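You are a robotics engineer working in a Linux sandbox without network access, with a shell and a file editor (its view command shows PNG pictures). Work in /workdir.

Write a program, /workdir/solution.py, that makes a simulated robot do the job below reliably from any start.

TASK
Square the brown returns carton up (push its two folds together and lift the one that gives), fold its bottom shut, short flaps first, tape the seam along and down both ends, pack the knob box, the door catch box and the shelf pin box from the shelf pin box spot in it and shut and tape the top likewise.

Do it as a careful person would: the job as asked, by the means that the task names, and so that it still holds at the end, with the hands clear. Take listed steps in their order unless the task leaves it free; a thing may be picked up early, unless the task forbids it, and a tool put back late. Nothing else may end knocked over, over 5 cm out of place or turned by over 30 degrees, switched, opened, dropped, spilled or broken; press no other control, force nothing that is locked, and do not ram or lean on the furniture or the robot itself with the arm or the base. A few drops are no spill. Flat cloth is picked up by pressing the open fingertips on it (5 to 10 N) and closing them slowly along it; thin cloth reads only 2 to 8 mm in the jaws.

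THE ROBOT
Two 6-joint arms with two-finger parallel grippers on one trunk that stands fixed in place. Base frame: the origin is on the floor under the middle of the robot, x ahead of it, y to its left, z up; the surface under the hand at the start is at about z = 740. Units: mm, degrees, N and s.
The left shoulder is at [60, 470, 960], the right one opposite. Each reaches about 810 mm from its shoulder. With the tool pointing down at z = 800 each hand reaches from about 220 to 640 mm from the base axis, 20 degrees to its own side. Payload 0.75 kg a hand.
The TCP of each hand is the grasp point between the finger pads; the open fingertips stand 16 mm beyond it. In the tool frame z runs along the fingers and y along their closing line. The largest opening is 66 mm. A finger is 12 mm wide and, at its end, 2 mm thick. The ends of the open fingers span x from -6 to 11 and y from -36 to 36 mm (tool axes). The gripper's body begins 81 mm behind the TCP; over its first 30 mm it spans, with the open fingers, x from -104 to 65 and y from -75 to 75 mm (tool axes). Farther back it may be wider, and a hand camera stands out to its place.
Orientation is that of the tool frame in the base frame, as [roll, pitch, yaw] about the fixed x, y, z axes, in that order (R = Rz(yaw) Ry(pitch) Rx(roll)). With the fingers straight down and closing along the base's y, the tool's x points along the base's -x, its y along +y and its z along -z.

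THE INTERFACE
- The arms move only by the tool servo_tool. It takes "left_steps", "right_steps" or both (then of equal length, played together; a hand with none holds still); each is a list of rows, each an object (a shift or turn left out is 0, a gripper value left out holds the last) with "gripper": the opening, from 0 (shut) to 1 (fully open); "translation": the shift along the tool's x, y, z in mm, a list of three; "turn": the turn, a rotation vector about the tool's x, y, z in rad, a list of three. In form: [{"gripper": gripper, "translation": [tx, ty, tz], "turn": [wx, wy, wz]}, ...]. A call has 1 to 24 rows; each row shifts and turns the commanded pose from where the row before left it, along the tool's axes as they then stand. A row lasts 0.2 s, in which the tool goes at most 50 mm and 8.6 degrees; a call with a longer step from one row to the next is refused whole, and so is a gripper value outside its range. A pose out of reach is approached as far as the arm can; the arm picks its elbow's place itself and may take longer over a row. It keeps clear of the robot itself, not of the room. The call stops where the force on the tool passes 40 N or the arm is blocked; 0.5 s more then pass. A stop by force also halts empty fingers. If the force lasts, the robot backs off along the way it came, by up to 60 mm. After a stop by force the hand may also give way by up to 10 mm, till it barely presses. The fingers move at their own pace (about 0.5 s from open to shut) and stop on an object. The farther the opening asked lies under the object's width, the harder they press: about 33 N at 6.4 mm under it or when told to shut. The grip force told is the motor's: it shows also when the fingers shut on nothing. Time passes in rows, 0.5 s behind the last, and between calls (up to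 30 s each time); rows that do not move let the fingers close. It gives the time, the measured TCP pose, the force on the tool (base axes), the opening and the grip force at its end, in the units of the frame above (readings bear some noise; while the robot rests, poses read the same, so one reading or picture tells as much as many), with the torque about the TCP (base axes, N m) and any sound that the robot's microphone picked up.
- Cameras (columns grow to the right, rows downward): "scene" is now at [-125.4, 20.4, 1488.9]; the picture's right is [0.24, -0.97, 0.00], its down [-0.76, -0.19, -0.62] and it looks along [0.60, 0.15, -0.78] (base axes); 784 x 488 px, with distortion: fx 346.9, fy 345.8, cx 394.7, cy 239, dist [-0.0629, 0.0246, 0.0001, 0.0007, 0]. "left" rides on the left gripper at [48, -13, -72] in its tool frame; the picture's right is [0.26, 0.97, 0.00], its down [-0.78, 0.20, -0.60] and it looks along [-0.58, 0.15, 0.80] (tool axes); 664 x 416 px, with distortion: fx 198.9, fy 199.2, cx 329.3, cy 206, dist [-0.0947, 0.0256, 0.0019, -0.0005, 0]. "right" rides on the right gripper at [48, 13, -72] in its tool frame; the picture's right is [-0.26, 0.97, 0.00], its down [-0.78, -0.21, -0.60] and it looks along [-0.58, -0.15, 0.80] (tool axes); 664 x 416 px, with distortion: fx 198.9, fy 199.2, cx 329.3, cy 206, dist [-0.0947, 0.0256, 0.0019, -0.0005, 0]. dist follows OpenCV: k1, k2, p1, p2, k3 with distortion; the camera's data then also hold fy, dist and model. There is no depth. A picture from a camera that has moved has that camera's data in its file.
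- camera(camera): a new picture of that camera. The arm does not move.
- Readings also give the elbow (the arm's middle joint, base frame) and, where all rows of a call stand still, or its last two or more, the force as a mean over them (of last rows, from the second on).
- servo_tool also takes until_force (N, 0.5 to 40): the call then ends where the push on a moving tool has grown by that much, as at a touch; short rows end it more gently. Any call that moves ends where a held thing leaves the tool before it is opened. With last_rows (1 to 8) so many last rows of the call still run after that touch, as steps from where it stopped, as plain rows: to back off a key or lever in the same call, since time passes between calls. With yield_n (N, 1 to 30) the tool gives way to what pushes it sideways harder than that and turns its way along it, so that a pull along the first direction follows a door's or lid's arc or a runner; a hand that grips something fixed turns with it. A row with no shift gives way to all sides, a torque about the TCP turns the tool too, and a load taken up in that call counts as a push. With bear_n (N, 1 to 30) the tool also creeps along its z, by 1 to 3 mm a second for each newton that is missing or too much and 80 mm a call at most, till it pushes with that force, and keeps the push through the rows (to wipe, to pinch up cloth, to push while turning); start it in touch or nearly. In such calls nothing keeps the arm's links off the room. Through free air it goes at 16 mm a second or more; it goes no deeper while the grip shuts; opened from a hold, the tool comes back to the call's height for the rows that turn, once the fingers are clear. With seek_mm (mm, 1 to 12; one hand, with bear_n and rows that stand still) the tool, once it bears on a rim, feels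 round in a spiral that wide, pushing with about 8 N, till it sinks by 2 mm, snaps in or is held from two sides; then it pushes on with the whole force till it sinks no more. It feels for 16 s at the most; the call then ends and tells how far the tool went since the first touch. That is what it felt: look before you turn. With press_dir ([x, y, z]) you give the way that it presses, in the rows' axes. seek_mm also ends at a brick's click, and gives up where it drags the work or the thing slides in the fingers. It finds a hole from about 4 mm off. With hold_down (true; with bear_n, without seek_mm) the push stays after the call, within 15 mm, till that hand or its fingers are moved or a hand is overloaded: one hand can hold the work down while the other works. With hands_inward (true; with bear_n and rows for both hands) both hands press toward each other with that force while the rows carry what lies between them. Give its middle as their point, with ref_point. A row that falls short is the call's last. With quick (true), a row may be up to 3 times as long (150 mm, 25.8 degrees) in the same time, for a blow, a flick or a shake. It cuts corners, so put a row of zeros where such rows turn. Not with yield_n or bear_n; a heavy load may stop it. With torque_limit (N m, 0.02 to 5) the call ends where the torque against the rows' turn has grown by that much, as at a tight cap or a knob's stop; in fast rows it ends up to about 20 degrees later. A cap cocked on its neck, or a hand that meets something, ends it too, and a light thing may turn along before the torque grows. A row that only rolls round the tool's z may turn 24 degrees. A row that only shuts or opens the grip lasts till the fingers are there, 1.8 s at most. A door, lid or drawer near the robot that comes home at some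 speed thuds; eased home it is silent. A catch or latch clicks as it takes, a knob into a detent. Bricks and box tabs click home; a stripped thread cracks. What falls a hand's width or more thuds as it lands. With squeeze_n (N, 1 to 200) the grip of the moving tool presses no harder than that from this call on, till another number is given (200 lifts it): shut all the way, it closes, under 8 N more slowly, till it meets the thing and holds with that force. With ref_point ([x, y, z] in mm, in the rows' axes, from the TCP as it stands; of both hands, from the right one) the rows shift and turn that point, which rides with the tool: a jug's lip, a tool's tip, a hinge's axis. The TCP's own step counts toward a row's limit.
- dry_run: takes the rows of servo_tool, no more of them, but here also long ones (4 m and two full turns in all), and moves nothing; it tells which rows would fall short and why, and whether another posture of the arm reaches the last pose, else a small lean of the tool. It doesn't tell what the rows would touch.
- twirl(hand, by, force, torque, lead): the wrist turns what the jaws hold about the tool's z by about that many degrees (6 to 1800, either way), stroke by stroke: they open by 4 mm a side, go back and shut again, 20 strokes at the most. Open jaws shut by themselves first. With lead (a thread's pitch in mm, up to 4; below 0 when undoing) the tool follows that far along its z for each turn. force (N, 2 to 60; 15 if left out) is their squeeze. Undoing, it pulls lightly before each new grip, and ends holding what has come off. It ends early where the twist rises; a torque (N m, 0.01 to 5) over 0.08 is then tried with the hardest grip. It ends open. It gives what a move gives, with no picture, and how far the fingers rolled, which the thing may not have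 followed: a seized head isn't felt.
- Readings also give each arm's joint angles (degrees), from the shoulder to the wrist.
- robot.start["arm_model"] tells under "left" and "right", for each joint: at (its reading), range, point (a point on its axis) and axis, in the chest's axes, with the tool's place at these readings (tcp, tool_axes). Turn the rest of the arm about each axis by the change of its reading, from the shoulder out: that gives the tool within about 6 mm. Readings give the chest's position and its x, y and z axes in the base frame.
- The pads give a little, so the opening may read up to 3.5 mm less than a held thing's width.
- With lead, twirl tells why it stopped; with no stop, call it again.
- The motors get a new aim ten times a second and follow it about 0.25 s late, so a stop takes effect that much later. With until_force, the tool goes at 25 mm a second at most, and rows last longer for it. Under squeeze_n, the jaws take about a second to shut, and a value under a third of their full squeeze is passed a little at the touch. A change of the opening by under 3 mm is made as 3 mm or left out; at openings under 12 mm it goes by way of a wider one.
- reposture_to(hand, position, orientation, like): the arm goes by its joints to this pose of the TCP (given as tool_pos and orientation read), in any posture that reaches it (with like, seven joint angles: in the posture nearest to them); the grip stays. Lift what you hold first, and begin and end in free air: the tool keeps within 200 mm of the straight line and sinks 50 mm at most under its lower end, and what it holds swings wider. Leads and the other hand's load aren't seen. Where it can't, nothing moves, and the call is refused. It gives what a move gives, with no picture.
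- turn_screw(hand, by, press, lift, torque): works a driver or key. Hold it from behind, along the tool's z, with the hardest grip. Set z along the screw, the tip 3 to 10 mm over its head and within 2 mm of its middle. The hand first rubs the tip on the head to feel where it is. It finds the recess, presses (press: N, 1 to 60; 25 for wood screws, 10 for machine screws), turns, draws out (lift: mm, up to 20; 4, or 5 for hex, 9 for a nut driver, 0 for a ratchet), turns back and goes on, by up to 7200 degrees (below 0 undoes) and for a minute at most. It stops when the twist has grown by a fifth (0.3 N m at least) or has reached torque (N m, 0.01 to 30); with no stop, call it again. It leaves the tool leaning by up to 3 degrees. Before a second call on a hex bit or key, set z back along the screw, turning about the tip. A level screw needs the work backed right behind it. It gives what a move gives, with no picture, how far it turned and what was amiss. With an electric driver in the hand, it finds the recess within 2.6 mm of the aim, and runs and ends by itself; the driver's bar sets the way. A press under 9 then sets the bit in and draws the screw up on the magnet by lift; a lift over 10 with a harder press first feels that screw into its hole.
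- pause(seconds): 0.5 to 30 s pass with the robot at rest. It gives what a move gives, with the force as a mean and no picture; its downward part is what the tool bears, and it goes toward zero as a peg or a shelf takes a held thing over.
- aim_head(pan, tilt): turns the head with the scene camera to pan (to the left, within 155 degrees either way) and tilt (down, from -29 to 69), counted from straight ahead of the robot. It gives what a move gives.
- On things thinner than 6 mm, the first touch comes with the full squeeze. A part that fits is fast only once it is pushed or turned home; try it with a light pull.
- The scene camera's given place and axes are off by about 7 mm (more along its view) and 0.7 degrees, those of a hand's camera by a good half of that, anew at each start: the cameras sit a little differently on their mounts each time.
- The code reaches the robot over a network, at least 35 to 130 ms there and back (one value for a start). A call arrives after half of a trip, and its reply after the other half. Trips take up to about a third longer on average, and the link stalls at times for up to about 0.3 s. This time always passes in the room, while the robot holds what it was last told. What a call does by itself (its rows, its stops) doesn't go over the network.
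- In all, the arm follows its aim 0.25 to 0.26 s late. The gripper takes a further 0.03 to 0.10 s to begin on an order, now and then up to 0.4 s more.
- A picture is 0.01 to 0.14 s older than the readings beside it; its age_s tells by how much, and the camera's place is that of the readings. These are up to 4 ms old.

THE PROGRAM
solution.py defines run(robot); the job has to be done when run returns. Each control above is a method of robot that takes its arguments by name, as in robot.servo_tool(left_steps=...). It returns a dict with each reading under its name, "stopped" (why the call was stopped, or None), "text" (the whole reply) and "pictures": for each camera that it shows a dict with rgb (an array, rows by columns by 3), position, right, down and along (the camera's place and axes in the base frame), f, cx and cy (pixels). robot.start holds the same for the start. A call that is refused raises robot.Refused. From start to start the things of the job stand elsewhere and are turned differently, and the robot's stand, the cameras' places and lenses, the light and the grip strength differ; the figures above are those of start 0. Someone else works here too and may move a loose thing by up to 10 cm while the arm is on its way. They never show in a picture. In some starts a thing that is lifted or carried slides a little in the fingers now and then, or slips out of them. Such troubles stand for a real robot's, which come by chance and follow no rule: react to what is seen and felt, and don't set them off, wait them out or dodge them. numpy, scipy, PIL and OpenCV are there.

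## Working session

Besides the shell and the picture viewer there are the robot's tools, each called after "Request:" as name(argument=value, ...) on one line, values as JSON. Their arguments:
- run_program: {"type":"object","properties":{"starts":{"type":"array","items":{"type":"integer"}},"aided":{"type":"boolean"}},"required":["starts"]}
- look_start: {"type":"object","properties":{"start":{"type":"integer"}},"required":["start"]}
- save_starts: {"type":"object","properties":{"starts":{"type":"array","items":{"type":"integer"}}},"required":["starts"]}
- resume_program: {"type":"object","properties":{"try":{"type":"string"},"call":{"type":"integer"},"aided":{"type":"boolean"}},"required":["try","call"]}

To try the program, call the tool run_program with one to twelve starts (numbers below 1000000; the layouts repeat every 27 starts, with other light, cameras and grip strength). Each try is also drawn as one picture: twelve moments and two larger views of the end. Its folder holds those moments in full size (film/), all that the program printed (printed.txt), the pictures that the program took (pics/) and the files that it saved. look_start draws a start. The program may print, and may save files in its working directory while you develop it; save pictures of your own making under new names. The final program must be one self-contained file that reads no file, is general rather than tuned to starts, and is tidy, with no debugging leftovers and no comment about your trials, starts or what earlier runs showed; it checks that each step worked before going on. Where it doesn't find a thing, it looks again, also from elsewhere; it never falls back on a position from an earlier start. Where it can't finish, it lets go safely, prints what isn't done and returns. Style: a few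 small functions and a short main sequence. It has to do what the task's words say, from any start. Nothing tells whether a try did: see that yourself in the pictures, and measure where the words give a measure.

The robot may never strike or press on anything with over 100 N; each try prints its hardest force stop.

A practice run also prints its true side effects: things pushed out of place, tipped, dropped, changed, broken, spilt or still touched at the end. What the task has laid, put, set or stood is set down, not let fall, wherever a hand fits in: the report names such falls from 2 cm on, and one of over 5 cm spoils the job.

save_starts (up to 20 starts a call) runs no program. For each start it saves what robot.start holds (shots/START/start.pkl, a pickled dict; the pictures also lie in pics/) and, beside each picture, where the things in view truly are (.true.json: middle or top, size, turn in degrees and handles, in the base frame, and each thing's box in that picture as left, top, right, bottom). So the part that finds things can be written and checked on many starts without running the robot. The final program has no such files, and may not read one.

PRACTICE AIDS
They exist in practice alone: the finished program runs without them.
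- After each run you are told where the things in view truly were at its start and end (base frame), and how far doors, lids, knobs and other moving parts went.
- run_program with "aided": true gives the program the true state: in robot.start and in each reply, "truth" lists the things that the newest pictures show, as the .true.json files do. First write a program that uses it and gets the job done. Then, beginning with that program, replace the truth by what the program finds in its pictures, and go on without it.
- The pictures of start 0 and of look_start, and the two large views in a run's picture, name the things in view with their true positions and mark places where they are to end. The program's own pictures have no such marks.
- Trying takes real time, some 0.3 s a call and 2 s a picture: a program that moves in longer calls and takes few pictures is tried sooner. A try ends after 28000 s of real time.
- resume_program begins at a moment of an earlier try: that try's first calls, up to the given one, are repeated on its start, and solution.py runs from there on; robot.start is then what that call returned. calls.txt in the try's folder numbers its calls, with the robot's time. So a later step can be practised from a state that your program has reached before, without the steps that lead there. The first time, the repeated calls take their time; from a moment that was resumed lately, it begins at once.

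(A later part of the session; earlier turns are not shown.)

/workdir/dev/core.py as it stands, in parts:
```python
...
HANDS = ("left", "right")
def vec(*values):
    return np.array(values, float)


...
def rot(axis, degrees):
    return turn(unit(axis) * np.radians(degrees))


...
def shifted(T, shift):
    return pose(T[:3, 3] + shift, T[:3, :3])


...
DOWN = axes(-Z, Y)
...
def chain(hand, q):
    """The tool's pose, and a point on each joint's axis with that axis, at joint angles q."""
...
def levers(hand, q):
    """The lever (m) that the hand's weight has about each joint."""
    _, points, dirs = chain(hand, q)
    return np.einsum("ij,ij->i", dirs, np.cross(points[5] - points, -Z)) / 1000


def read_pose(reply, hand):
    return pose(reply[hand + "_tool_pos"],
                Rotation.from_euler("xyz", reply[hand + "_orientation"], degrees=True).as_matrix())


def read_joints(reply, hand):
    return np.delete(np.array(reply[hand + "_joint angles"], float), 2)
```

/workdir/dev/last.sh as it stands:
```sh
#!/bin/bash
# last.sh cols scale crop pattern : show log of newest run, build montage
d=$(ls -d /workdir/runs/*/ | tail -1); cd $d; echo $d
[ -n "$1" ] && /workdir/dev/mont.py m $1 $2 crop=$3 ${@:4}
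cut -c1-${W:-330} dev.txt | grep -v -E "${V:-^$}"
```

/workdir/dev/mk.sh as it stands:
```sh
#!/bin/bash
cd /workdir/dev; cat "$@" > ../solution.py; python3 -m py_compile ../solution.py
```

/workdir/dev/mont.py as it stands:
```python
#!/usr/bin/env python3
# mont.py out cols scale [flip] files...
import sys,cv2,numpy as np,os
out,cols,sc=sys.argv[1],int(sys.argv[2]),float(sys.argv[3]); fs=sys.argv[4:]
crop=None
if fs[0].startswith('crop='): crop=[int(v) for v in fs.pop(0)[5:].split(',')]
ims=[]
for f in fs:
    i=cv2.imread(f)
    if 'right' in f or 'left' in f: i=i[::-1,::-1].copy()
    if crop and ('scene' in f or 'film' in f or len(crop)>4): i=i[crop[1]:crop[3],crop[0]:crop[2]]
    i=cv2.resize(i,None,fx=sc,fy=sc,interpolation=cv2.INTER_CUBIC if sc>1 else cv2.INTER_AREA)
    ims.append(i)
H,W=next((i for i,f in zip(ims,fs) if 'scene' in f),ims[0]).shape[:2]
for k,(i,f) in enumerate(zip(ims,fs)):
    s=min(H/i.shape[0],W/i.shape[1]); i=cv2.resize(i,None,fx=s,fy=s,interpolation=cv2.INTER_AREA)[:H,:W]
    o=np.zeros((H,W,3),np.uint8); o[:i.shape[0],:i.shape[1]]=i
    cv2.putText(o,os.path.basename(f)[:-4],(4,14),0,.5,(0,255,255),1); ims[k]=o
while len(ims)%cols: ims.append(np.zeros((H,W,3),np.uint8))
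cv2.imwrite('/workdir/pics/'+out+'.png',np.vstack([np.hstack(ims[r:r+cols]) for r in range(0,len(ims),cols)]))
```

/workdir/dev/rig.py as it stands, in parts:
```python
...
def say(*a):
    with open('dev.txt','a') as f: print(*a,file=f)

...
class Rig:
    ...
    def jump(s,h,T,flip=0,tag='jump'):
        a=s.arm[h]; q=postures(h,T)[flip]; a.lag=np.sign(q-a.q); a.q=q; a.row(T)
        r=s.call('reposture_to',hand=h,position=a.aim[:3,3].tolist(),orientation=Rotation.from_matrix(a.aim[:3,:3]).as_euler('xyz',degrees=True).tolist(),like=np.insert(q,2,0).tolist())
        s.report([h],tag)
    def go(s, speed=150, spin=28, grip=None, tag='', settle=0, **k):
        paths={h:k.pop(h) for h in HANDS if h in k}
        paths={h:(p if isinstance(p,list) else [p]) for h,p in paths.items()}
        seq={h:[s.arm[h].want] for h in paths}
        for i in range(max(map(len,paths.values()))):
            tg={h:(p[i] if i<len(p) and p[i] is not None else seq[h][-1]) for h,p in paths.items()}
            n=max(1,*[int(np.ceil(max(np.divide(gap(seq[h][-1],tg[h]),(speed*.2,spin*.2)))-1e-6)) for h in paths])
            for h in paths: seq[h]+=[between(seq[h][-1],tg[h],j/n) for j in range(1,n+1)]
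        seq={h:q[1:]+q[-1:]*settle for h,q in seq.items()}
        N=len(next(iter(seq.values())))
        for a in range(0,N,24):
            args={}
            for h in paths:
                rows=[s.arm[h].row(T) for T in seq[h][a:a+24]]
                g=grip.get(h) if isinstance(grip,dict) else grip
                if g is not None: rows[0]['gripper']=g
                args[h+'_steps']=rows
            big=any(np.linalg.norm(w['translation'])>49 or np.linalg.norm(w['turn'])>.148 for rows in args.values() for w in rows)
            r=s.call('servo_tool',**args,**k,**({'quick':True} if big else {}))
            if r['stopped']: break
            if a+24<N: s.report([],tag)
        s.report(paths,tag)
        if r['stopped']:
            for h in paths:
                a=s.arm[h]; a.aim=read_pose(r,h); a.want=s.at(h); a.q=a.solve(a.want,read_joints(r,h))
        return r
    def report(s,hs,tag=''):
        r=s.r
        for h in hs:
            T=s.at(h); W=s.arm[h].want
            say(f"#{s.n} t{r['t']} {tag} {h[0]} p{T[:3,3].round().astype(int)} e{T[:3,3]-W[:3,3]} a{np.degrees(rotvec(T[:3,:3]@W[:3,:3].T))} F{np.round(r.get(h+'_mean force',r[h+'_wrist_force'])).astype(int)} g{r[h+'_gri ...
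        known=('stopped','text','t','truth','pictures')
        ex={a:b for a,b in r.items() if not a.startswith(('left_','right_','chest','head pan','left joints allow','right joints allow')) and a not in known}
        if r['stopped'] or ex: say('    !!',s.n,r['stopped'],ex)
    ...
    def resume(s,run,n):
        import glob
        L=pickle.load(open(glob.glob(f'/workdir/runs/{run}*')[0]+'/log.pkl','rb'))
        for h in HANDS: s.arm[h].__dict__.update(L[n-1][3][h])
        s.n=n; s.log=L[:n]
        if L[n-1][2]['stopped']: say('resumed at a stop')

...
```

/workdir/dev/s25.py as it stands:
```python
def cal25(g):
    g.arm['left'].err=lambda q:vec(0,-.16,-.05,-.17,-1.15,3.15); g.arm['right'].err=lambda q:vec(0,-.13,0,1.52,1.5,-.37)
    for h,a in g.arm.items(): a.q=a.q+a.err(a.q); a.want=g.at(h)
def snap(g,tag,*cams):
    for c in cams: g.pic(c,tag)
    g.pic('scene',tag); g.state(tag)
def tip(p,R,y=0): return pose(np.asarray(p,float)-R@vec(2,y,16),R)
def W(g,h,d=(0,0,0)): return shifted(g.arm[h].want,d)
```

```bash
W=115 /workdir/dev/last.sh 3 0.8 190,110,590,370 'p*t.png' | grep -E " [ABC][0-9]|!!"
```

```text
#37 t61.6 A12 l p[391 194 765] e[ 1.2  4.9 -1.4] a[0.4 0.2 0.2] F[-9 10  4] g66.1 q[ 35  32 107  16  37  20]
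#37 t61.6 A12 r p[ 388 -188  760] e[ 1.7 -5.6 -0.4] a[-0.6  0.2  0.1] F[ -9 -13   7] g0.0 q[ 38  33 104   8  37  31
   T A12 insid[344, 104, 829] (-91.0, None)  left [389, 139, 749] 2.0  back [386, -66, 751] 178.0  red t[420, -550,
#39 t62.7 A24 l p[392 194 765] e[ 2.2 10.1 -1.4] a[0.8 0.4 0.4] F[-9 16  8] g66.1 q[ 35  32 106  16  38  20]
#39 t62.7 A24 r p[ 391 -187  760] e[  4.5 -12.3  -0.7] a[-1.1  0.2  0.1] F[-10 -20  10] g0.0 q[ 38  34 103   7  38 
   T A24 insid[345, 104, 829] (-90.0, None)  left [390, 139, 749] 2.0  back [388, -66, 751] 178.0  red t[420, -550,
#41 t63.7 A36 l p[393 195 764] e[ 3.  15.4 -2.5] a[1.4 0.7 0.4] F[-12  22  10] g66.1 q[ 35  32 106  15  38  21]
#41 t63.7 A36 r p[ 393 -186  760] e[  6.5 -18.4  -0.3] a[-1.6  0.4  0.3] F[-11 -27  14] g0.0 q[ 38  34 102   7  39 
   T A36 insid[346, 105, 829] (-90.0, None)  left [391, 140, 749] 2.0  back [390, -65, 752] 178.0  red t[420, -550,
#43 t64.8 A48 l p[394 195 763] e[ 4.1 20.5 -3.2] a[1.9 1.1 0.8] F[-14  30  16] g66.1 q[ 35  33 105  14  39  22]
#43 t64.8 A48 r p[ 395 -186  760] e[  9.2 -25.4  -0.6] a[-2.3  0.5  0.3] F[-13 -34  18] g0.0 q[ 38  35 101   6  40 
   T A48 insid[347, 105, 829] (-90.0, None)  left [392, 140, 749] 2.0  back [392, -65, 752] 178.0  red t[420, -550,
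#45 t65.7 A58 l p[395 197 763] e[ 4.7 25.8 -3.1] a[2.4 1.3 0.9] F[-3  4  2] g65.8 q[ 35  33 105  14  40  23]
#45 t65.7 A58 r p[ 396 -187  760] e[ 10.2 -32.1  -0.6] a[-2.4  0.5  0.3] F[ 2  2 -1] g0.0 q[ 38  35 101   6  40  33
    !! 45 stopped in row 1 (right hand): the force on the tool passed its limit at 40 N (the readings are from afte
   T A58 insid[349, 106, 829] (-90.0, None)  left [393, 141, 749] 2.0  back [394, -64, 752] 178.0  red t[420, -550,
    !! 49 None {'stops so far': '1, the hardest at 40 N'}
    !! 50 None {'stops so far': '1, the hardest at 40 N'}
    !! 52 None {'stops so far': '1, the hardest at 40 N'}
    !! 53 None {'stops so far': '1, the hardest at 40 N'}
    !! 54 None {'stops so far': '1, the hardest at 40 N'}
#55 t73.0 B12 l p[397 193 773] e[ 3.3 -4.2  6.9] a[-0.8 -0.7 -0. ] F[-6  4  2] g65.5 q[ 35  31 107  17  37  18]
#55 t73.0 B12 r p[ 401 -171  773] e[2.8 3.3 5.6] a[ 0.6 -0.6 -0.2] F[-3 -3 -3] g0.0 q[ 38  34 100   8  40  32]
    !! 55 None {'stops so far': '1, the hardest at 40 N'}
   T B12 insid[349, 109, 828] (-89.0, None)  left [394, 145, 749] 2.0  back [396, -60, 752] 178.0  red t[420, -550,
#57 t74.1 B24 l p[396 189 774] e[ 2.  -3.5  7.7] a[-0.8 -0.8  0. ] F[-6  6  3] g65.5 q[ 35  31 106  17  37  19]
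#57 t74.1 B24 r p[ 401 -163  781] e[2.6 3.5 7.5] a[ 0.9 -0.7  0. ] F[ 0  0 -6] g0.0 q[39 33 99  8 41 33]
    !! 57 None {'stops so far': '1, the hardest at 40 N'}
   T B24 insid[349, 109, 828] (-89.0, None)  left [394, 145, 749] 2.0  back [396, -60, 752] 178.0  red t[420, -550,
#59 t75.1 B36 l p[397 183 773] e[ 2.9 -4.5  6.7] a[-0.9 -1.  -0. ] F[-7  5  3] g65.5 q[ 36  31 106  17  37  20]
#59 t75.1 B36 r p[ 401 -155  789] e[3.1 4.7 8. ] a[ 1.  -0.8  0.2] F[-1 -1 -6] g0.0 q[40 33 97  8 42 34]
    !! 59 None {'stops so far': '1, the hardest at 40 N'}
   T B36 insid[349, 109, 828] (-89.0, None)  left [394, 145, 749] 2.0  back [396, -60, 752] 178.0  red t[420, -550,
#61 t76.1 B48 l p[397 179 773] e[ 3.2 -4.2  7.1] a[-0.9 -1.1  0.1] F[-7  6  2] g65.5 q[ 36  32 105  17  37  21]
#61 t76.1 B48 r p[ 401 -148  790] e[3.5 4.  9.6] a[ 0.9 -1.   0.2] F[-8 -6  2] g0.0 q[41 33 96  7 43 35]
    !! 61 None {'stops so far': '1, the hardest at 40 N'}
   T B48 insid[349, 109, 828] (-89.0, None)  left [394, 145, 749] 2.0  back [396, -60, 752] 178.0  red t[420, -550,
#63 t77.0 B58 l p[398 174 774] e[ 3.7 -5.2  7.8] a[-1.  -1.1  0.1] F[-7  6  2] g65.5 q[ 37  32 104  16  38  21]
#63 t77.0 B58 r p[ 402 -142  790] e[3.7 4.  9.8] a[ 0.9 -0.9  0.1] F[-7 -6  2] g0.0 q[41 34 95  7 43 36]
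    !! 63 None {'stops so far': '1, the hardest at 40 N'}
   T B58 insid[349, 109, 828] (-89.0, None)  left [394, 145, 749] 2.0  back [396, -60, 752] 178.0  red t[420, -550,
    !! 67 None {'stops so far': '1, the hardest at 40 N'}
    !! 68 None {'stops so far': '1, the hardest at 40 N'}
    !! 70 None {'stops so far': '1, the hardest at 40 N'}
    !! 71 None {'stops so far': '1, the hardest at 40 N'}
    !! 72 None {'stops so far': '1, the hardest at 40 N'}
#73 t85.3 C12 l p[398 209 771] e[ 3.7 -3.1  5.3] a[-0.9 -0.9  0.3] F[-7  6  2] g65.8 q[ 33  30 109  18  36  16]
#73 t85.3 C12 r p[ 402 -126  783] e[3.9 6.1 9.8] a[ 1.1 -1.2 -0.1] F[-7 -5  3] g66.1 q[ 37  34 102  37  31   7]
    !! 73 None {'stops so far': '1, the hardest at 40 N'}
   T C12 insid[350, 116, 830] (-90.0, None)  left [395, 152, 751] 2.0  back [395, -53, 751] 178.0  red t[420, -550,
#75 t86.3 C24 l p[397 204 773] e[ 2.7 -3.4  7.2] a[-1.1 -0.9 -0.2] F[-7  5  4] g65.8 q[ 34  30 109  18  36  16]
#75 t86.3 C24 r p[ 401 -119  783] e[2.8 5.3 9.9] a[ 1.  -1.2 -0. ] F[-7 -5  2] g66.1 q[ 38  34 101  36  32   8]
    !! 75 None {'stops so far': '1, the hardest at 40 N'}
   T C24 insid[350, 111, 831] (-90.0, None)  left [394, 148, 751] 2.0  back [395, -57, 751] 178.0  red t[420, -550,
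#77 t87.4 C36 l p[397 199 773] e[ 3.3 -3.6  7. ] a[-0.9 -0.8  0. ] F[-6  5  2] g65.8 q[ 34  30 108  18  37  17]
#77 t87.4 C36 r p[ 402 -111  785] e[ 3.9  5.8 11.5] a[ 1.1 -1.3 -0.1] F[-7 -6  3] g66.1 q[ 39  34 100  36  32  10]
    !! 77 None {'stops so far': '1, the hardest at 40 N'}
   T C36 insid[350, 106, 831] (-90.0, None)  left [395, 142, 751] 2.0  back [395, -63, 751] 178.0  red t[420, -550,
#79 t88.4 C48 l p[397 194 773] e[ 2.9 -3.4  6.6] a[-0.7 -0.7 -0.1] F[-7  6  2] g65.8 q[ 35  31 107  17  37  18]
#79 t88.4 C48 r p[ 402 -105  785] e[ 3.7  5.  11.2] a[ 0.9 -1.2 -0. ] F[-6 -5  2] g66.1 q[39 35 99 35 32 11]
    !! 79 None {'stops so far': '1, the hardest at 40 N'}
   T C48 insid[350, 102, 830] (-90.0, None)  left [395, 138, 751] 2.0  back [395, -67, 751] 178.0  red t[420, -550,
#81 t89.2 C58 l p[397 190 773] e[ 3.  -3.8  7.3] a[-0.8 -0.8  0.1] F[-6  5  3] g65.8 q[ 35  31 106  17  37  19]
#81 t89.2 C58 r p[ 402 -100  784] e[ 3.8  4.2 10.3] a[ 0.9 -1.1 -0.1] F[-8 -7  2] g66.1 q[40 36 98 34 32 12]
    !! 81 None {'stops so far': '1, the hardest at 40 N'}
   T C58 insid[350, 97, 830] (-90.0, None)  left [394, 134, 751] 2.0  back [395, -71, 751] 178.0  red t[420, -550, 
    !! 85 None {'stops so far': '1, the hardest at 40 N'}
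    !! 86 None {'stops so far': '1, the hardest at 40 N'}
```

View /workdir/pics/m.png

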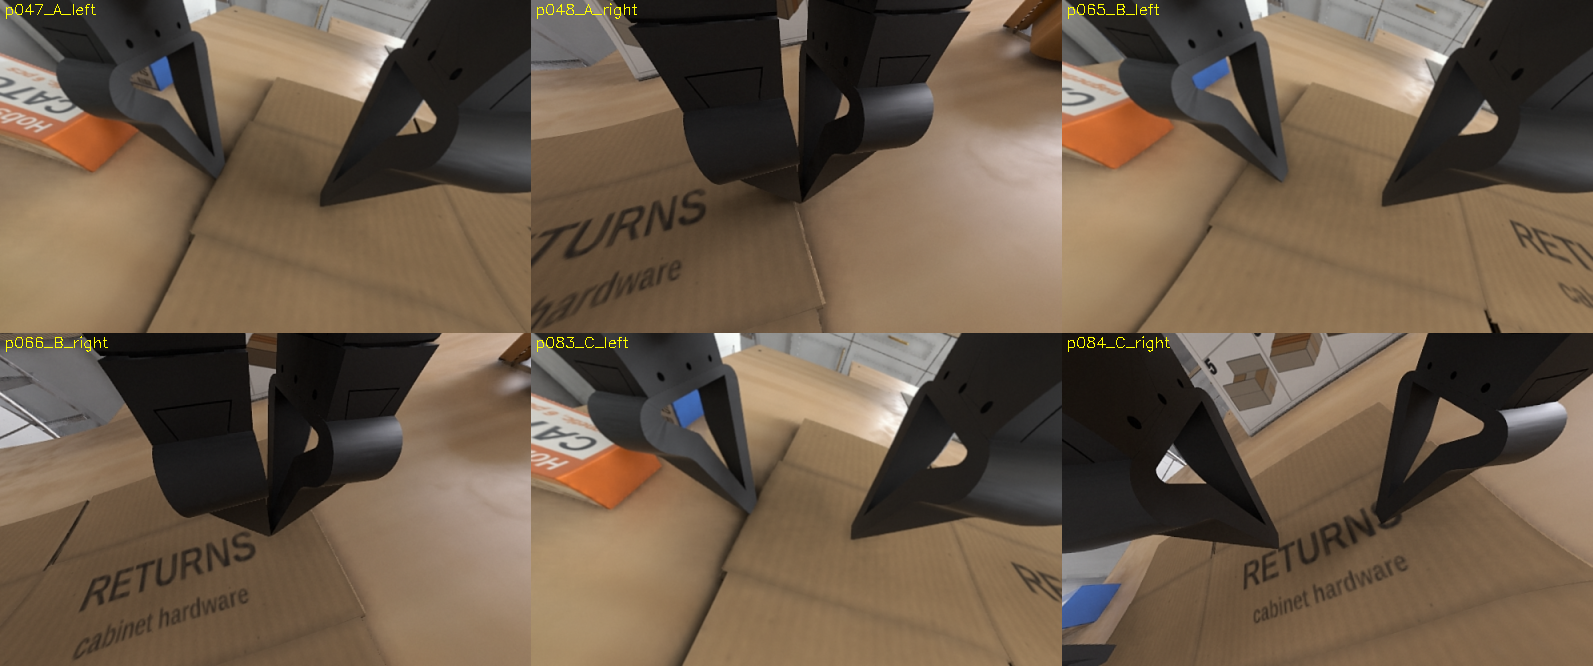

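```bash
cd /workdir/dev; python3 - <<'EOF'
s=open('rig.py').read()
s=s.replace("a.aim=read_pose(r,h); a.want","q=read_joints(r,h); a.aim=chain(h,q-vec(0,2.4,1.8,5,2.5,0)*levers(h,q))[0]; a.lag*=0; a.want")
s=s.replace("known=('stopped',","known=('stops so far','stopped',")
open('rig.py','w').write(s)
EOF
cat > e6.py <<'EOF'
def folds(g):
    b,l=g.truth['back wall'],g.truth['left wall']
    return 2*np.array(l['centre'])-l['pivot'],np.array(b['pivot'])
def main(g):
    cal25(g); g.resume('008',32); snap(g,'s')
    for name,lt,ly,rt,ry,rz in (('B',12,33,8,2,745),('C',12,33,20,2,745),('D',12,33,25,-33,749.5),('E',30,33,0,2,745),('F',18,2,20,2,745)):
        a,b=folds(g)
        L=lambda y,z=742: tip((a[0],a[1]+y,z),rot(X,-lt)@DOWN,ly)
        Rr=lambda y,z=rz: tip((b[0],b[1]-y,z),rot(X,rt)@DOWN,ry)
        g.jump('left',L(12,800)); g.jump('right',Rr(14,800))
        g.go(left=L(12,790),right=Rr(14,790),grip={'left':int(abs(ly)>9),'right':int(abs(ry)>9)})
        g.go(left=L(6),right=Rr(12),speed=50)
        g.go(right=Rr(-8),speed=30)
        for d,lift in ((20,0),(36,10),(42,25),(48,50),(48,25)):
            r=g.go(left=shifted(L(6-d*.4,744),(-d*.08,0,0)),right=shifted(Rr(-8-d*.6,rz+lift),(-d*.15,0,0)),speed=30,tag=f'{name}{d}')
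            if r['stopped']: break
            if (d,lift)==(48,50): snap(g,f'{name}{d}','left','right')
            if g.truth['left wall']['now']>10: return
        g.go(left=L(12,745),right=Rr(12,748),speed=60)
        g.go(left=L(12,800),right=Rr(14,800)); snap(g,'rel')
EOF
./mk.sh core.py rig.py s25.py e6.py
```

```text
(no output)
```

Request:
resume_program(try="008_start25", call=32, aided=true)

```text
start 25: the program ran to its end; ended at 130 s after 73 calls; force stops 3, the hardest at 41 N; side effects: none; picture: runs/011_start25/film.png
truly, at the start (base frame, mm): knob box middle [308.0, 162.0, 759.0], turned 34.0 degrees; brown returns carton inside top [365.0, -105.0, 828.0], turned -90.0 degrees; door catch box middle [406.0, 102.0, 755.0], turned 98.0 degrees; shelf pin box middle [520.0, 120.0, 757.0], turned -81.0 degrees; brown returns carton back wall middle [410.0, -275.0, 752.0], turned to 178.0 degrees (shut 90.0, open 0.0); brown returns carton back bottom flap middle [316.0, -275.0, 752.0], turned to 0.0 degrees (shut 90.0, open 0.0); brown returns carton back top flap middle [504.0, -275.0, 752.0], turned to 0.0 degrees (shut 90.0, open 0.0); brown returns carton left wall middle [410.0, -70.0, 749.0], turned to 2.0 degrees (shut 90.0, open 0.0); brown returns carton front bottom flap middle [316.0, -105.0, 742.0], turned to 0.0 degrees (shut 90.0, open 0.0); brown returns carton front top flap middle [504.0, -105.0, 742.0], turned to 0.0 degrees (shut 90.0, open 0.0); brown returns carton left bottom flap middle [320.0, -70.0, 749.0], turned to 0.0 degrees (shut 90.0, open 0.0); brown returns carton left top flap middle [500.0, -70.0, 749.0], turned to 0.0 degrees (shut 90.0, open 0.0); red tape gun middle [420.0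, -550.0, 769.0], turned 10.0 degrees; carton leaflet middle [780.0, -190.0, 873.0], turned -90.0 degrees
truly, at the end (base frame, mm): brown returns carton middle [391.0, 119.0, 742.0], turned -92.0 degrees; knob box middle [282.0, 351.0, 759.0], turned -91.0 degrees; brown returns carton inside top [346.0, 120.0, 828.0], turned -92.0 degrees; door catch box middle [379.0, 355.0, 755.0], turned 90.0 degrees; shelf pin box middle [474.0, 357.0, 757.0], turned -90.0 degrees; brown returns carton left wall middle [392.0, 154.0, 749.0], turned to 2.0 degrees (shut 90.0, open 0.0); brown returns carton right wall middle [384.0, -86.0, 745.0], turned to 2.0 degrees (shut 90.0, open 0.0); brown returns carton left top flap middle [482.0, 151.0, 748.0], turned to 0.2 degrees (shut 90.0, open 0.0); brown returns carton left bottom flap middle [302.0, 157.0, 748.0], turned to 0.3 degrees (shut 90.0, open 0.0); brown returns carton back wall middle [385.0, -51.0, 752.0], turned to 178.0 degrees (shut 90.0, open 0.0); brown returns carton right bottom flap middle [294.0, -83.0, 745.0], turned to -0.0 degrees (shut 90.0, open 0.0); brown returns carton back top flap middle [479.0, -54.0, 751.0], turned to 0.3 degrees (shut 90.0, open 0.0); brown returns carton front top flap middle [484.0, 115.0, 742.0], turned to 0.1 degrees (shut 90.0, open 0.0); brown returns carton front bottom flap middle [297.0, 122.0, 742.0], turned to 0.0 degrees (shut 90.0, open 0.0); brown returns carton back bottom flap middle [291.0, -48.0, 752.0], turned to -0.1 degrees (shut 90.0, open 0.0); red tape gun middle [420.0, -550.0, 769.0], turned 10.0 degrees
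truly, parts that move: brown returns carton back wall turns from 90 (shut) to 0 (open) degrees: 178 at the start, 172.1 to 178 on the way, 178 at the end; brown returns carton back bottom flap turns from 90 (shut) to 0 (open) degrees: 0 at the start, -0.2 to 0.4 on the way, -0.1 at the end; brown returns carton back top flap turns from 90 (shut) to 0 (open) degrees: 0 at the start, 0 to 0.4 on the way, 0.3 at the end; brown returns carton left wall turns from 90 (shut) to 0 (open) degrees: 2 at the start, 2 to 7.9 on the way, 2 at the end; brown returns carton front bottom flap turns from 90 (shut) to 0 (open) degrees: 0 at the start, 0 to 0.1 on the way, 0 at the end; brown returns carton front top flap turns from 90 (shut) to 0 (open) degrees: 0 at the start, 0 to 0.2 on the way, 0.1 at the end; brown returns carton left bottom flap turns from 90 (shut) to 0 (open) degrees: 0 at the start, 0 to 0.3 on the way, 0.3 at the end; brown returns carton left top flap turns from 90 (shut) to 0 (open) degrees: 0 at the start, 0 to 0.3 on the way, 0.2 at the end
```

```bash
W=115 /workdir/dev/last.sh 3 1.2 190,110,590,370 'p*48_*.png' | grep -E " [A-F]4[28]|!!|Err"
```

```text
#41 t66.2 B42 l p[391 192 763] e[ 4.5 16.7 -3.2] a[1.6 0.7 0.3] F[-10  24  10] g66.1 q[ 36  32 106  15  39  22]
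#41 t66.2 B42 r p[ 387 -188  774] e[  7.7 -22.5 -11.1] a[-2.3  0.9 -0.2] F[  2 -19  -6] g0.0 q[ 38  32 103   6  41 
#42 t67.8 B48 l p[392 191 764] e[ 5.8 17.9 -2.1] a[ 1.7  0.5 -0.3] F[ 0 -1  0] g65.5 q[ 36  32 105  14  39  22]
#42 t67.8 B48 r p[ 386 -187  787] e[  6.9 -24.9 -24. ] a[-2.6  1.1 -0.6] F[2 1 2] g0.0 q[ 39  30 103   5  43  35]
    !! 42 stopped in row 5 (left hand): the force on the tool passed its limit at 40 N (the readings are from after
#53 t79.2 C42 l p[396 198 763] e[ 5.2 17.3 -3.4] a[1.5 0.4 0.3] F[-10  24   9] g66.1 q[ 35  32 106  15  38  21]
#53 t79.2 C42 r p[ 384 -185  774] e[  6.3 -20.8 -10.3] a[-2.   0.9 -0.7] F[  0 -20  -6] g0.0 q[ 34  30 110  26  32 
#54 t80.7 C48 l p[396 197 764] e[ 6.  19.4 -2. ] a[1.5 0.5 0.3] F[0 2 3] g66.1 q[ 35  32 106  15  39  21]
#54 t80.7 C48 r p[ 385 -184  787] e[  7.8 -23.6 -22.4] a[-2.5  1.  -0.5] F[ 1 -1  2] g0.0 q[ 35  28 109  24  35  16
    !! 54 stopped in row 5 (left hand): the force on the tool passed its limit at 41 N (the readings are from after
#65 t92.2 D42 l p[397 203 764] e[ 4.9 17.2 -2.9] a[1.3 0.6 0.6] F[-11  25  11] g66.1 q[ 34  32 106  15  38  20]
#65 t92.2 D42 r p[ 385 -148  790] e[  6.9 -20.1 -12.9] a[-2.2  1.1 -0.6] F[  0 -19  -6] g66.1 q[ 37  30 106  32  34
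#66 t93.8 D48 l p[398 203 765] e[ 5.7 19.5 -1.2] a[1.4 0.5 0.2] F[-12  32  20] g66.1 q[ 34  32 106  15  39  20]
#66 t93.8 D48 r p[ 384 -147  807] e[  7.  -22.9 -20.5] a[-2.8  1.1 -0.7] F[  2 -20 -13] g66.1 q[ 37  28 106  29  36
   T D48 insid[347, 121, 838] (-92.0, None)  left [393, 148, 755] 2.1  back [385, -56, 774] 178.0  red t[420, -550,
#70 t95.6 D48 l p[398 203 765] e[ 5.6 19.6 -1.7] a[1.7 0.6 0.5] F[-10  28  14] g66.1 q[ 34  32 106  15  39  20]
#70 t95.6 D48 r p[ 386 -147  792] e[  8.7 -23.3 -10.9] a[-2.3  0.1 -0.1] F[  4 -22   4] g66.1 q[ 37  30 106  32  33
#81 t108.6 E42 l p[399 217 772] e[ 7.2 17.  -2.2] a[0.9 0.2 1.6] F[-11  28  21] g66.1 q[ 25  30 116  54  34 -22]
#81 t108.6 E42 r p[ 383 -172  775] e[  8.8 -23.7 -11.1] a[-2.9  1.1 -1.2] F[  2 -19  -6] g0.0 q[43 36 95 -3 51 46]
#82 t110.2 E48 l p[399 216 772] e[ 8.  19.3 -2.2] a[1.1 0.1 1.6] F[-12  31  20] g66.1 q[ 25  30 116  53  34 -21]
#82 t110.2 E48 r p[ 384 -169  803] e[ 10.4 -24.5  -7.6] a[-3.   0.8 -1.1] F[  1 -20  -4] g0.0 q[44 32 94 -3 55 46]
   T E48 insid[348, 129, 840] (-92.0, None)  left [394, 154, 757] 2.0  back [386, -50, 781] 178.0  red t[420, -550,
#86 t111.2 E48 l p[399 216 772] e[ 7.6 19.2 -2.2] a[1.  0.3 1.7] F[-2  3  5] g65.8 q[ 25  30 116  53  34 -21]
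#86 t111.2 E48 r p[ 385 -169  804] e[ 11.5 -24.7  18.2] a[-3.   0.5 -1. ] F[ 0 -2  0] g0.0 q[44 32 94 -4 54 46]
    !! 86 stopped in row 2 (left hand): the force on the tool passed its limit at 40 N (the readings are from after
#97 t123.8 F42 l p[401 248 757] e[ 5.6 18.8 -3.3] a[1.  0.1 0.2] F[-10  26  11] g0.0 q[ 26  30 114  30  33  -2]
#97 t123.8 F42 r p[ 388 -170  771] e[  8.2 -23.1 -13. ] a[-2.3  0.9 -0.6] F[  0 -23  -7] g0.0 q[ 36  32 107  25  33
#98 t125.3 F48 l p[402 248 757] e[ 6.3 21.  -3.1] a[1.2 0.1 0.3] F[-13  30  13] g0.0 q[ 26  30 114  30  33  -2]
#98 t125.3 F48 r p[ 389 -168  797] e[  9.8 -24.7 -12.7] a[-2.4  0.9 -0.5] F[ -2 -26  -5] g0.0 q[ 36  28 106  22  37
   T F48 insid[350, 131, 839] (-92.0, None)  left [396, 157, 756] 2.0  right[389, -82, 775] 2.0  back [390, -47, 77
#102 t127.1 F48 l p[401 247 757] e[ 6.3 20.7 -2.9] a[1.3 0.  0. ] F[-12  31  13] g0.0 q[ 26  30 114  29  33  -2]
#102 t127.1 F48 r p[ 390 -169  776] e[ 11.4 -25.4  -8.3] a[-2.2 -0.3  0.1] F[  3 -25   6] g0.0 q[ 36  31 107  24  3
```

```bash
cd /workdir/dev; cat > e6.py <<'EOF'
def folds(g):
    b,l=g.truth['back wall'],g.truth['left wall']
    return 2*np.array(l['centre'])-l['pivot'],np.array(b['pivot'])
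def main(g):
    cal25(g); g.resume('008',32); snap(g,'s')
    for name,lt,ly,rt,ry,rz,dx in (('B',10,2,20,-33,745,-66),('C',0,2,35,-33,745,-66)):
        a,b=folds(g)
        L=lambda y,z=742: tip((a[0]+dx,a[1]+y,z),rot(X,-lt)@DOWN,ly)
        Rr=lambda y,z=rz: tip((b[0]+dx,b[1]-y,z),rot(X,rt)@DOWN,ry)
        g.jump('left',L(12,800)); g.jump('right',Rr(14,800))
        g.go(left=L(12,790),right=Rr(14,790),grip={'left':int(abs(ly)>9),'right':int(abs(ry)>9)})
        g.go(left=shifted(L(16),(20,0,3)),right=shifted(Rr(16),(20,0,0)),speed=50); snap(g,'near','left','right')
        g.go(left=L(8),right=Rr(12),speed=50)
        g.go(right=Rr(-8),speed=30)
        for d,lift in ((20,0),(30,10),(36,25),(42,50),(42,80)):
            r=g.go(left=shifted(L(6-d*.4,744),(-d*.08,0,0)),right=shifted(Rr(-8-d*.6,rz+lift),(-d*.15,0,0)),speed=30,tag=f'{name}{d}')
            snap(g,f'{name}{d}',*(HANDS if lift==25 else ()))
            if r['stopped']: break
            if g.truth['left wall']['now']>10: return
        g.go(left=L(12,745),right=Rr(12,748),speed=60)
        g.go(left=L(12,800),right=Rr(14,800)); snap(g,'rel')
EOF
./mk.sh core.py rig.py s25.py e6.py
```

```text
(no output)
```

Request:
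resume_program(try="008_start25", call=32, aided=true)

```text
start 25: the program ran to its end; ended at 92 s after 49 calls; force stops 0; side effects: returns right bottom is still touched; picture: runs/012_start25/film.png
truly, at the start (base frame, mm): knob box middle [308.0, 162.0, 759.0], turned 34.0 degrees; brown returns carton inside top [365.0, -105.0, 828.0], turned -90.0 degrees; door catch box middle [406.0, 102.0, 755.0], turned 98.0 degrees; shelf pin box middle [520.0, 120.0, 757.0], turned -81.0 degrees; brown returns carton back wall middle [410.0, -275.0, 752.0], turned to 178.0 degrees (shut 90.0, open 0.0); brown returns carton back bottom flap middle [316.0, -275.0, 752.0], turned to 0.0 degrees (shut 90.0, open 0.0); brown returns carton back top flap middle [504.0, -275.0, 752.0], turned to 0.0 degrees (shut 90.0, open 0.0); brown returns carton left wall middle [410.0, -70.0, 749.0], turned to 2.0 degrees (shut 90.0, open 0.0); brown returns carton front bottom flap middle [316.0, -105.0, 742.0], turned to 0.0 degrees (shut 90.0, open 0.0); brown returns carton front top flap middle [504.0, -105.0, 742.0], turned to 0.0 degrees (shut 90.0, open 0.0); brown returns carton left bottom flap middle [320.0, -70.0, 749.0], turned to 0.0 degrees (shut 90.0, open 0.0); brown returns carton left top flap middle [500.0, -70.0, 749.0], turned to 0.0 degrees (shut 90.0, open 0.0); red tape gun middle [420.0, -550.0, 769.0], turned 10.0 degrees; carton leaflet middle [780.0, -190.0, 873.0], turned -90.0 degrees
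truly, at the end (base frame, mm): knob box middle [282.0, 351.0, 759.0], turned -91.0 degrees; brown returns carton inside top [341.0, 77.0, 846.0], turned -90.0 degrees; door catch box middle [379.0, 355.0, 755.0], turned 90.0 degrees; shelf pin box middle [474.0, 357.0, 757.0], turned -90.0 degrees; brown returns carton right bottom flap middle [297.0, -138.0, 793.0], turned to 0.1 degrees (shut 90.0, open 0.0); brown returns carton right wall middle [387.0, -138.0, 792.0], turned to 2.0 degrees (shut 90.0, open 0.0); brown returns carton back bottom flap middle [292.0, -103.0, 794.0], turned to 0.3 degrees (shut 90.0, open 0.0); brown returns carton back wall middle [386.0, -102.0, 794.0], turned to 178.0 degrees (shut 90.0, open 0.0); brown returns carton left bottom flap middle [295.0, 100.0, 761.0], turned to 0.8 degrees (shut 90.0, open 0.0); brown returns carton left wall middle [385.0, 100.0, 761.0], turned to 2.0 degrees (shut 90.0, open 0.0); brown returns carton front bottom flap middle [291.0, 64.0, 760.0], turned to -0.5 degrees (shut 90.0, open 0.0); brown returns carton back top flap middle [480.0, -101.0, 793.0], turned to 0.3 degrees (shut 90.0, open 0.0); brown returns carton left top flap middle [475.0, 101.0, 761.0], turned to 0.1 degrees (shut 90.0, open 0.0); brown returns carton front top flap middle [479.0, 65.0, 759.0], turned to 0.1 degrees (shut 90.0, open 0.0); red tape gun middle [420.0, -550.0, 769.0], turned 10.0 degrees
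truly, parts that move: brown returns carton back wall turns from 90 (shut) to 0 (open) degrees: 178 at the start, 178 to 178 on the way, 178 at the end; brown returns carton back bottom flap turns from 90 (shut) to 0 (open) degrees: 0 at the start, 0 to 0.3 on the way, 0.3 at the end; brown returns carton back top flap turns from 90 (shut) to 0 (open) degrees: 0 at the start, 0 to 0.3 on the way, 0.3 at the end; brown returns carton left wall turns from 90 (shut) to 0 (open) degrees: 2 at the start, 2 to 2 on the way, 2 at the end; brown returns carton front bottom flap turns from 90 (shut) to 0 (open) degrees: 0 at the start, -0.5 to 0 on the way, -0.5 at the end; brown returns carton front top flap turns from 90 (shut) to 0 (open) degrees: 0 at the start, 0 to 0.1 on the way, 0.1 at the end; brown returns carton left bottom flap turns from 90 (shut) to 0 (open) degrees: 0 at the start, 0 to 0.8 on the way, 0.8 at the end; brown returns carton left top flap turns from 90 (shut) to 0 (open) degrees: 0 at the start, 0 to 0.1 on the way, 0.1 at the end
```

```bash
W=115 /workdir/dev/last.sh 3 1.6 190,110,590,370 'p*t.png' 'p*42_scene.png' | grep -E " [A-F][2-4]|!!|Err"
```

```text
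#43 t65.7 B20 l p[324 221 760] e[ 1.3  7.3 -0.6] a[ 0.7  0.2 -0.6] F[-5 16  1] g0.0 q[ 39  25 122  16  29  22]
#43 t65.7 B20 r p[ 319 -157  767] e[ 2.2 -7.8 -4.4] a[-1.   0.4 -0.3] F[ -6 -17   6] g66.1 q[ 44  27 118  32  24  1
   T B20 insid[344, 98, 829] (-91.0, None)  left [390, 133, 750] 2.0  right[384, -108, 744] 2.0  back [385, -72, 75
#45 t66.7 B30 l p[324 220 758] e[ 2.4 10.6 -2. ] a[ 1.1  0.4 -0. ] F[-7 21  7] g0.0 q[ 40  25 122  15  30  23]
#45 t66.7 B30 r p[ 319 -157  772] e[  3.8 -13.7  -8.9] a[-1.6  0.9 -0.5] F[  1 -16  -7] g66.1 q[ 44  26 118  30  26
   T B30 insid[344, 99, 830] (-91.0, None)  left [389, 132, 749] 2.0  right[383, -108, 748] 2.0  back [384, -73, 75
#47 t68.0 B36 l p[324 221 757] e[ 2.4 13.5 -2.7] a[ 1.3  0.5 -0.1] F[-7 28 17] g0.0 q[ 40  25 122  15  30  23]
#47 t68.0 B36 r p[ 319 -157  786] e[  4.7 -16.7 -10.7] a[-2.1  1.  -0.5] F[  1 -19  -6] g66.1 q[ 44  24 117  26  28
   T B36 insid[344, 102, 834] (-91.0, None)  left [389, 132, 752] 2.0  back [384, -72, 764] 178.0  red t[420, -550,
#51 t69.7 B42 l p[324 221 758] e[ 3.4 15.7 -2.5] a[ 1.4  0.6 -0.4] F[-8 31 16] g0.0 q[ 40  25 122  15  30  23]
#51 t69.7 B42 r p[ 319 -154  811] e[  5.5 -17.9 -10.5] a[-2.2  0.7 -0.5] F[  0 -22  -6] g66.1 q[ 44  20 117  23  32
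   T B42 insid[344, 108, 841] (-91.0, None)  left [390, 133, 757] 2.0  back [385, -70, 782] 178.0  red t[420, -550,
#53 t71.4 B42 l p[324 221 757] e[ 2.9 16.3 -2.6] a[ 1.6  0.7 -0.5] F[-8 29 16] g0.0 q[ 40  25 122  15  30  24]
#53 t71.4 B42 r p[ 321 -149  846] e[  6.8 -12.9  -5.8] a[-1.7  0.1 -0.2] F[  1 -18  -4] g66.1 q[ 45  16 115  20  36
   T B42 insid[345, 116, 850] (-91.0, None)  left [390, 135, 764] 2.0  back [386, -66, 807] 178.0  red t[420, -550,
#67 t83.3 C20 l p[325 217 759] e[ 1.7  7.9 -1. ] a[ 0.8  0.3 -0.1] F[-6 16  2] g0.0 q[ 44  27 116   0  38  41]
#67 t83.3 C20 r p[ 315 -166  774] e[ 4.2 -7.7 -3.2] a[-0.8  0.6 -1.1] F[ -7 -20  12] g66.1 q[ 37  25 128  79  26 -3
   T C20 insid[343, 95, 829] (-92.0, None)  left [389, 129, 749] 2.0  right[381, -111, 744] 2.0  back [382, -75, 75
#69 t84.3 C30 l p[324 218 757] e[ 1.7 12.6 -2.9] a[1.6 0.6 0. ] F[-7 22 11] g0.0 q[ 44  28 116  -1  39  42]
#69 t84.3 C30 r p[ 315 -165  777] e[  5.2 -12.4  -9.9] a[-1.6  0.1 -1. ] F[  2 -16  -7] g66.1 q[ 38  25 127  76  25
   T C30 insid[343, 97, 829] (-92.0, None)  left [389, 130, 749] 2.0  right[381, -111, 747] 2.0  back [382, -75, 75
#71 t85.6 C36 l p[325 218 757] e[ 2.8 15.1 -2.6] a[ 2.1  0.8 -0.3] F[-8 26 13] g0.0 q[ 44  28 115  -1  40  42]
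#71 t85.6 C36 r p[ 313 -164  790] e[  4.6 -15.1 -11.8] a[-2.   0.4 -0.6] F[  0 -21  -6] g66.1 q[ 38  22 127  70  25
   T C36 insid[343, 100, 834] (-92.0, None)  left [388, 130, 752] 2.0  right[380, -110, 759] 2.0  back [382, -74, 7
#75 t87.3 C42 l p[323 207 758] e[ 1.   6.5 -2.1] a[ 1.   0.7 -0. ] F[-6  8  5] g0.0 q[ 45  28 114   0  40  42]
#75 t87.3 C42 r p[ 309 -147  825] e[ 1.4 -2.1 -2.4] a[-0.4 -0.1 -0.1] F[ 0 -2 -6] g66.1 q[ 40  17 126  64  27 -16]
   T C42 insid[343, 103, 850] (-91.0, None)  left [388, 121, 765] 2.0  right[384, -115, 807] 2.0  back [385, -79, 8
#77 t89.0 C42 l p[321 202 758] e[-0.3  2.2 -2.2] a[ 0.6  0.6 -0.2] F[-4  5  4] g0.0 q[ 46  28 114   0  39  42]
#77 t89.0 C42 r p[ 308 -144  856] e[-0.2  0.8 -0.8] a[-0.2  0.1  0.2] F[ 0  0 -6] g65.8 q[ 40  12 125  55  30  -6]
   T C42 insid[343, 107, 857] (-91.0, None)  left [387, 119, 771] 2.0  right[384, -113, 831] 2.0  back [385, -78, 8
```

View /workdir/pics/m.png

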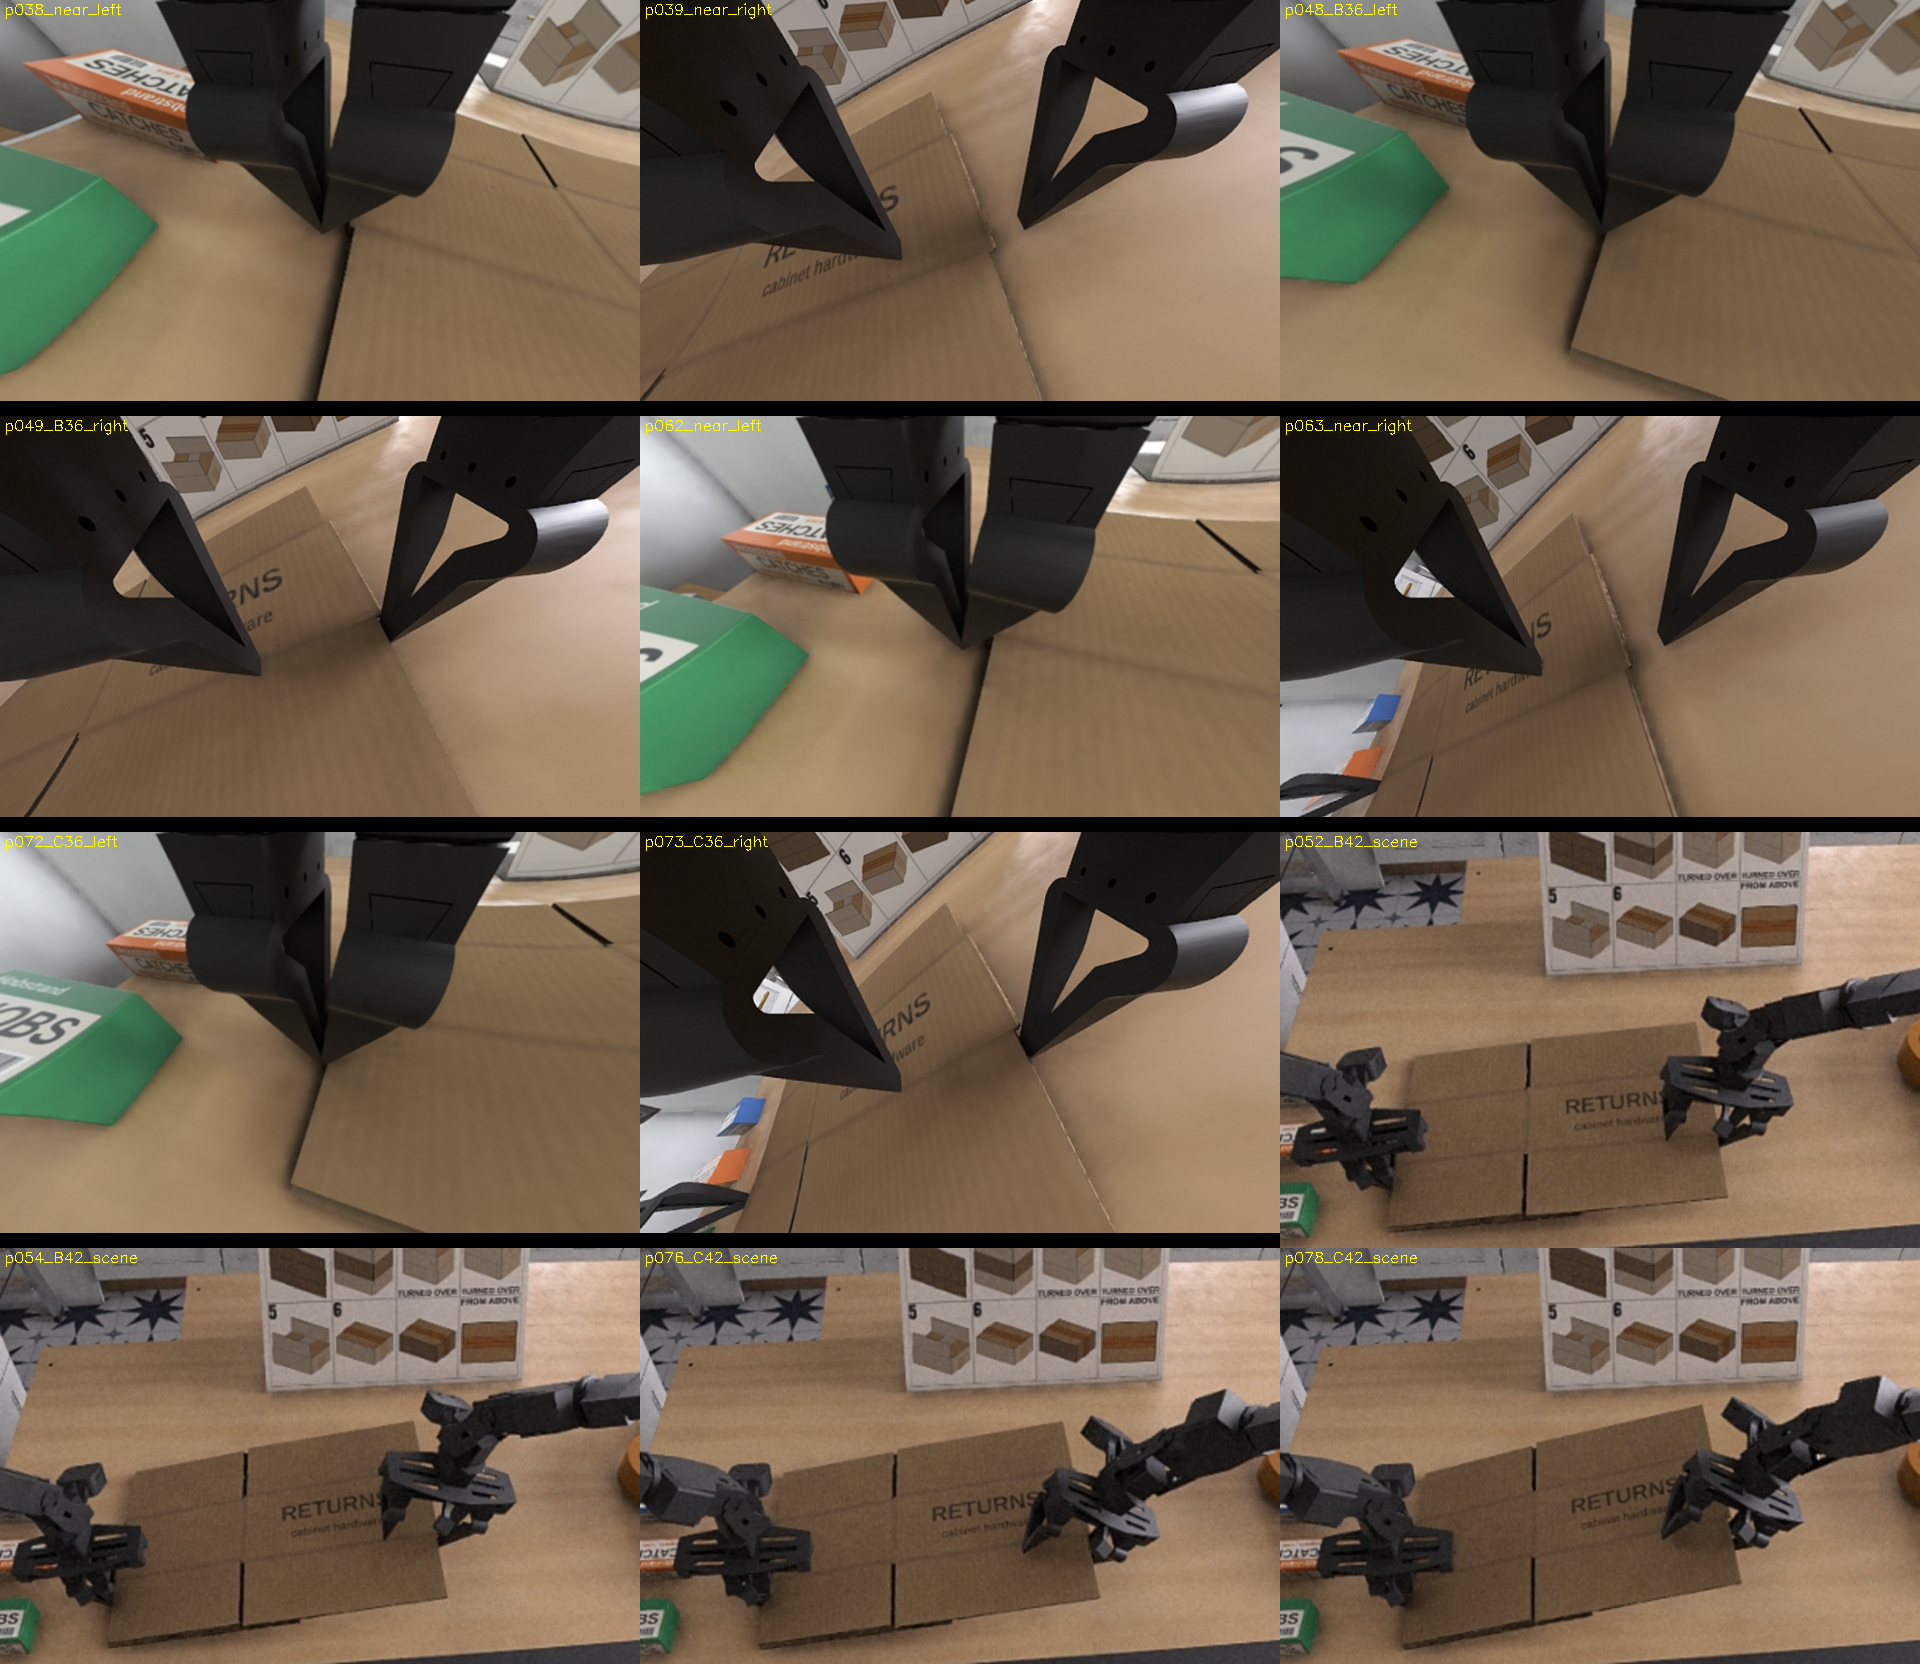

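```bash
cd /workdir/dev; cat > e6.py <<'EOF'
def folds(g):
    b,l=g.truth['back wall'],g.truth['left wall']
    return 2*np.array(l['centre'])-l['pivot'],np.array(b['pivot'])
def main(g):
    cal25(g); g.resume('008',32); snap(g,'s')
    for name,lt,ly,rt,ry,rz in (('B',12,33,8,2,745),('C',12,33,20,2,745),('D',30,2,8,2,745),('E',30,2,20,2,745),('F',20,33,8,2,745)):
        a,b=folds(g)
        L=lambda y,z=742: tip((a[0],a[1]+y,z),rot(X,-lt)@DOWN,ly)
        Rr=lambda y,z=rz: tip((b[0],b[1]-y,z),rot(X,rt)@DOWN,ry)
        g.jump('left',L(12,800)); g.jump('right',Rr(14,800))
        g.go(left=L(12,790),right=Rr(14,790),grip={'left':int(abs(ly)>9),'right':int(abs(ry)>9)})
        g.go(left=L(6),right=Rr(12),speed=50)
        g.go(right=Rr(-8),speed=30); out=[]
        for d,lift in ((20,0),(28,5),(36,10),(40,18),(42,25),(44,32),(44,38)):
            r=g.go(left=shifted(L(6-d*.4,744),(-d*.08,0,0)),right=shifted(Rr(-8-d*.6,rz+lift),(-d*.15,0,0)),speed=30,tag=f'{name}{d}')
            out.append((g.truth['left wall']['now'],g.truth['left wall']['centre'][2],g.truth['back wall']['pivot'][2]))
            if r['stopped']: break
        say('RES',name,out)
        g.go(left=L(12,745),right=Rr(12,748),speed=60)
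        g.go(left=L(12,800),right=Rr(14,800)); snap(g,'rel')
EOF
./mk.sh core.py rig.py s25.py e6.py
```

```text
(no output)
```

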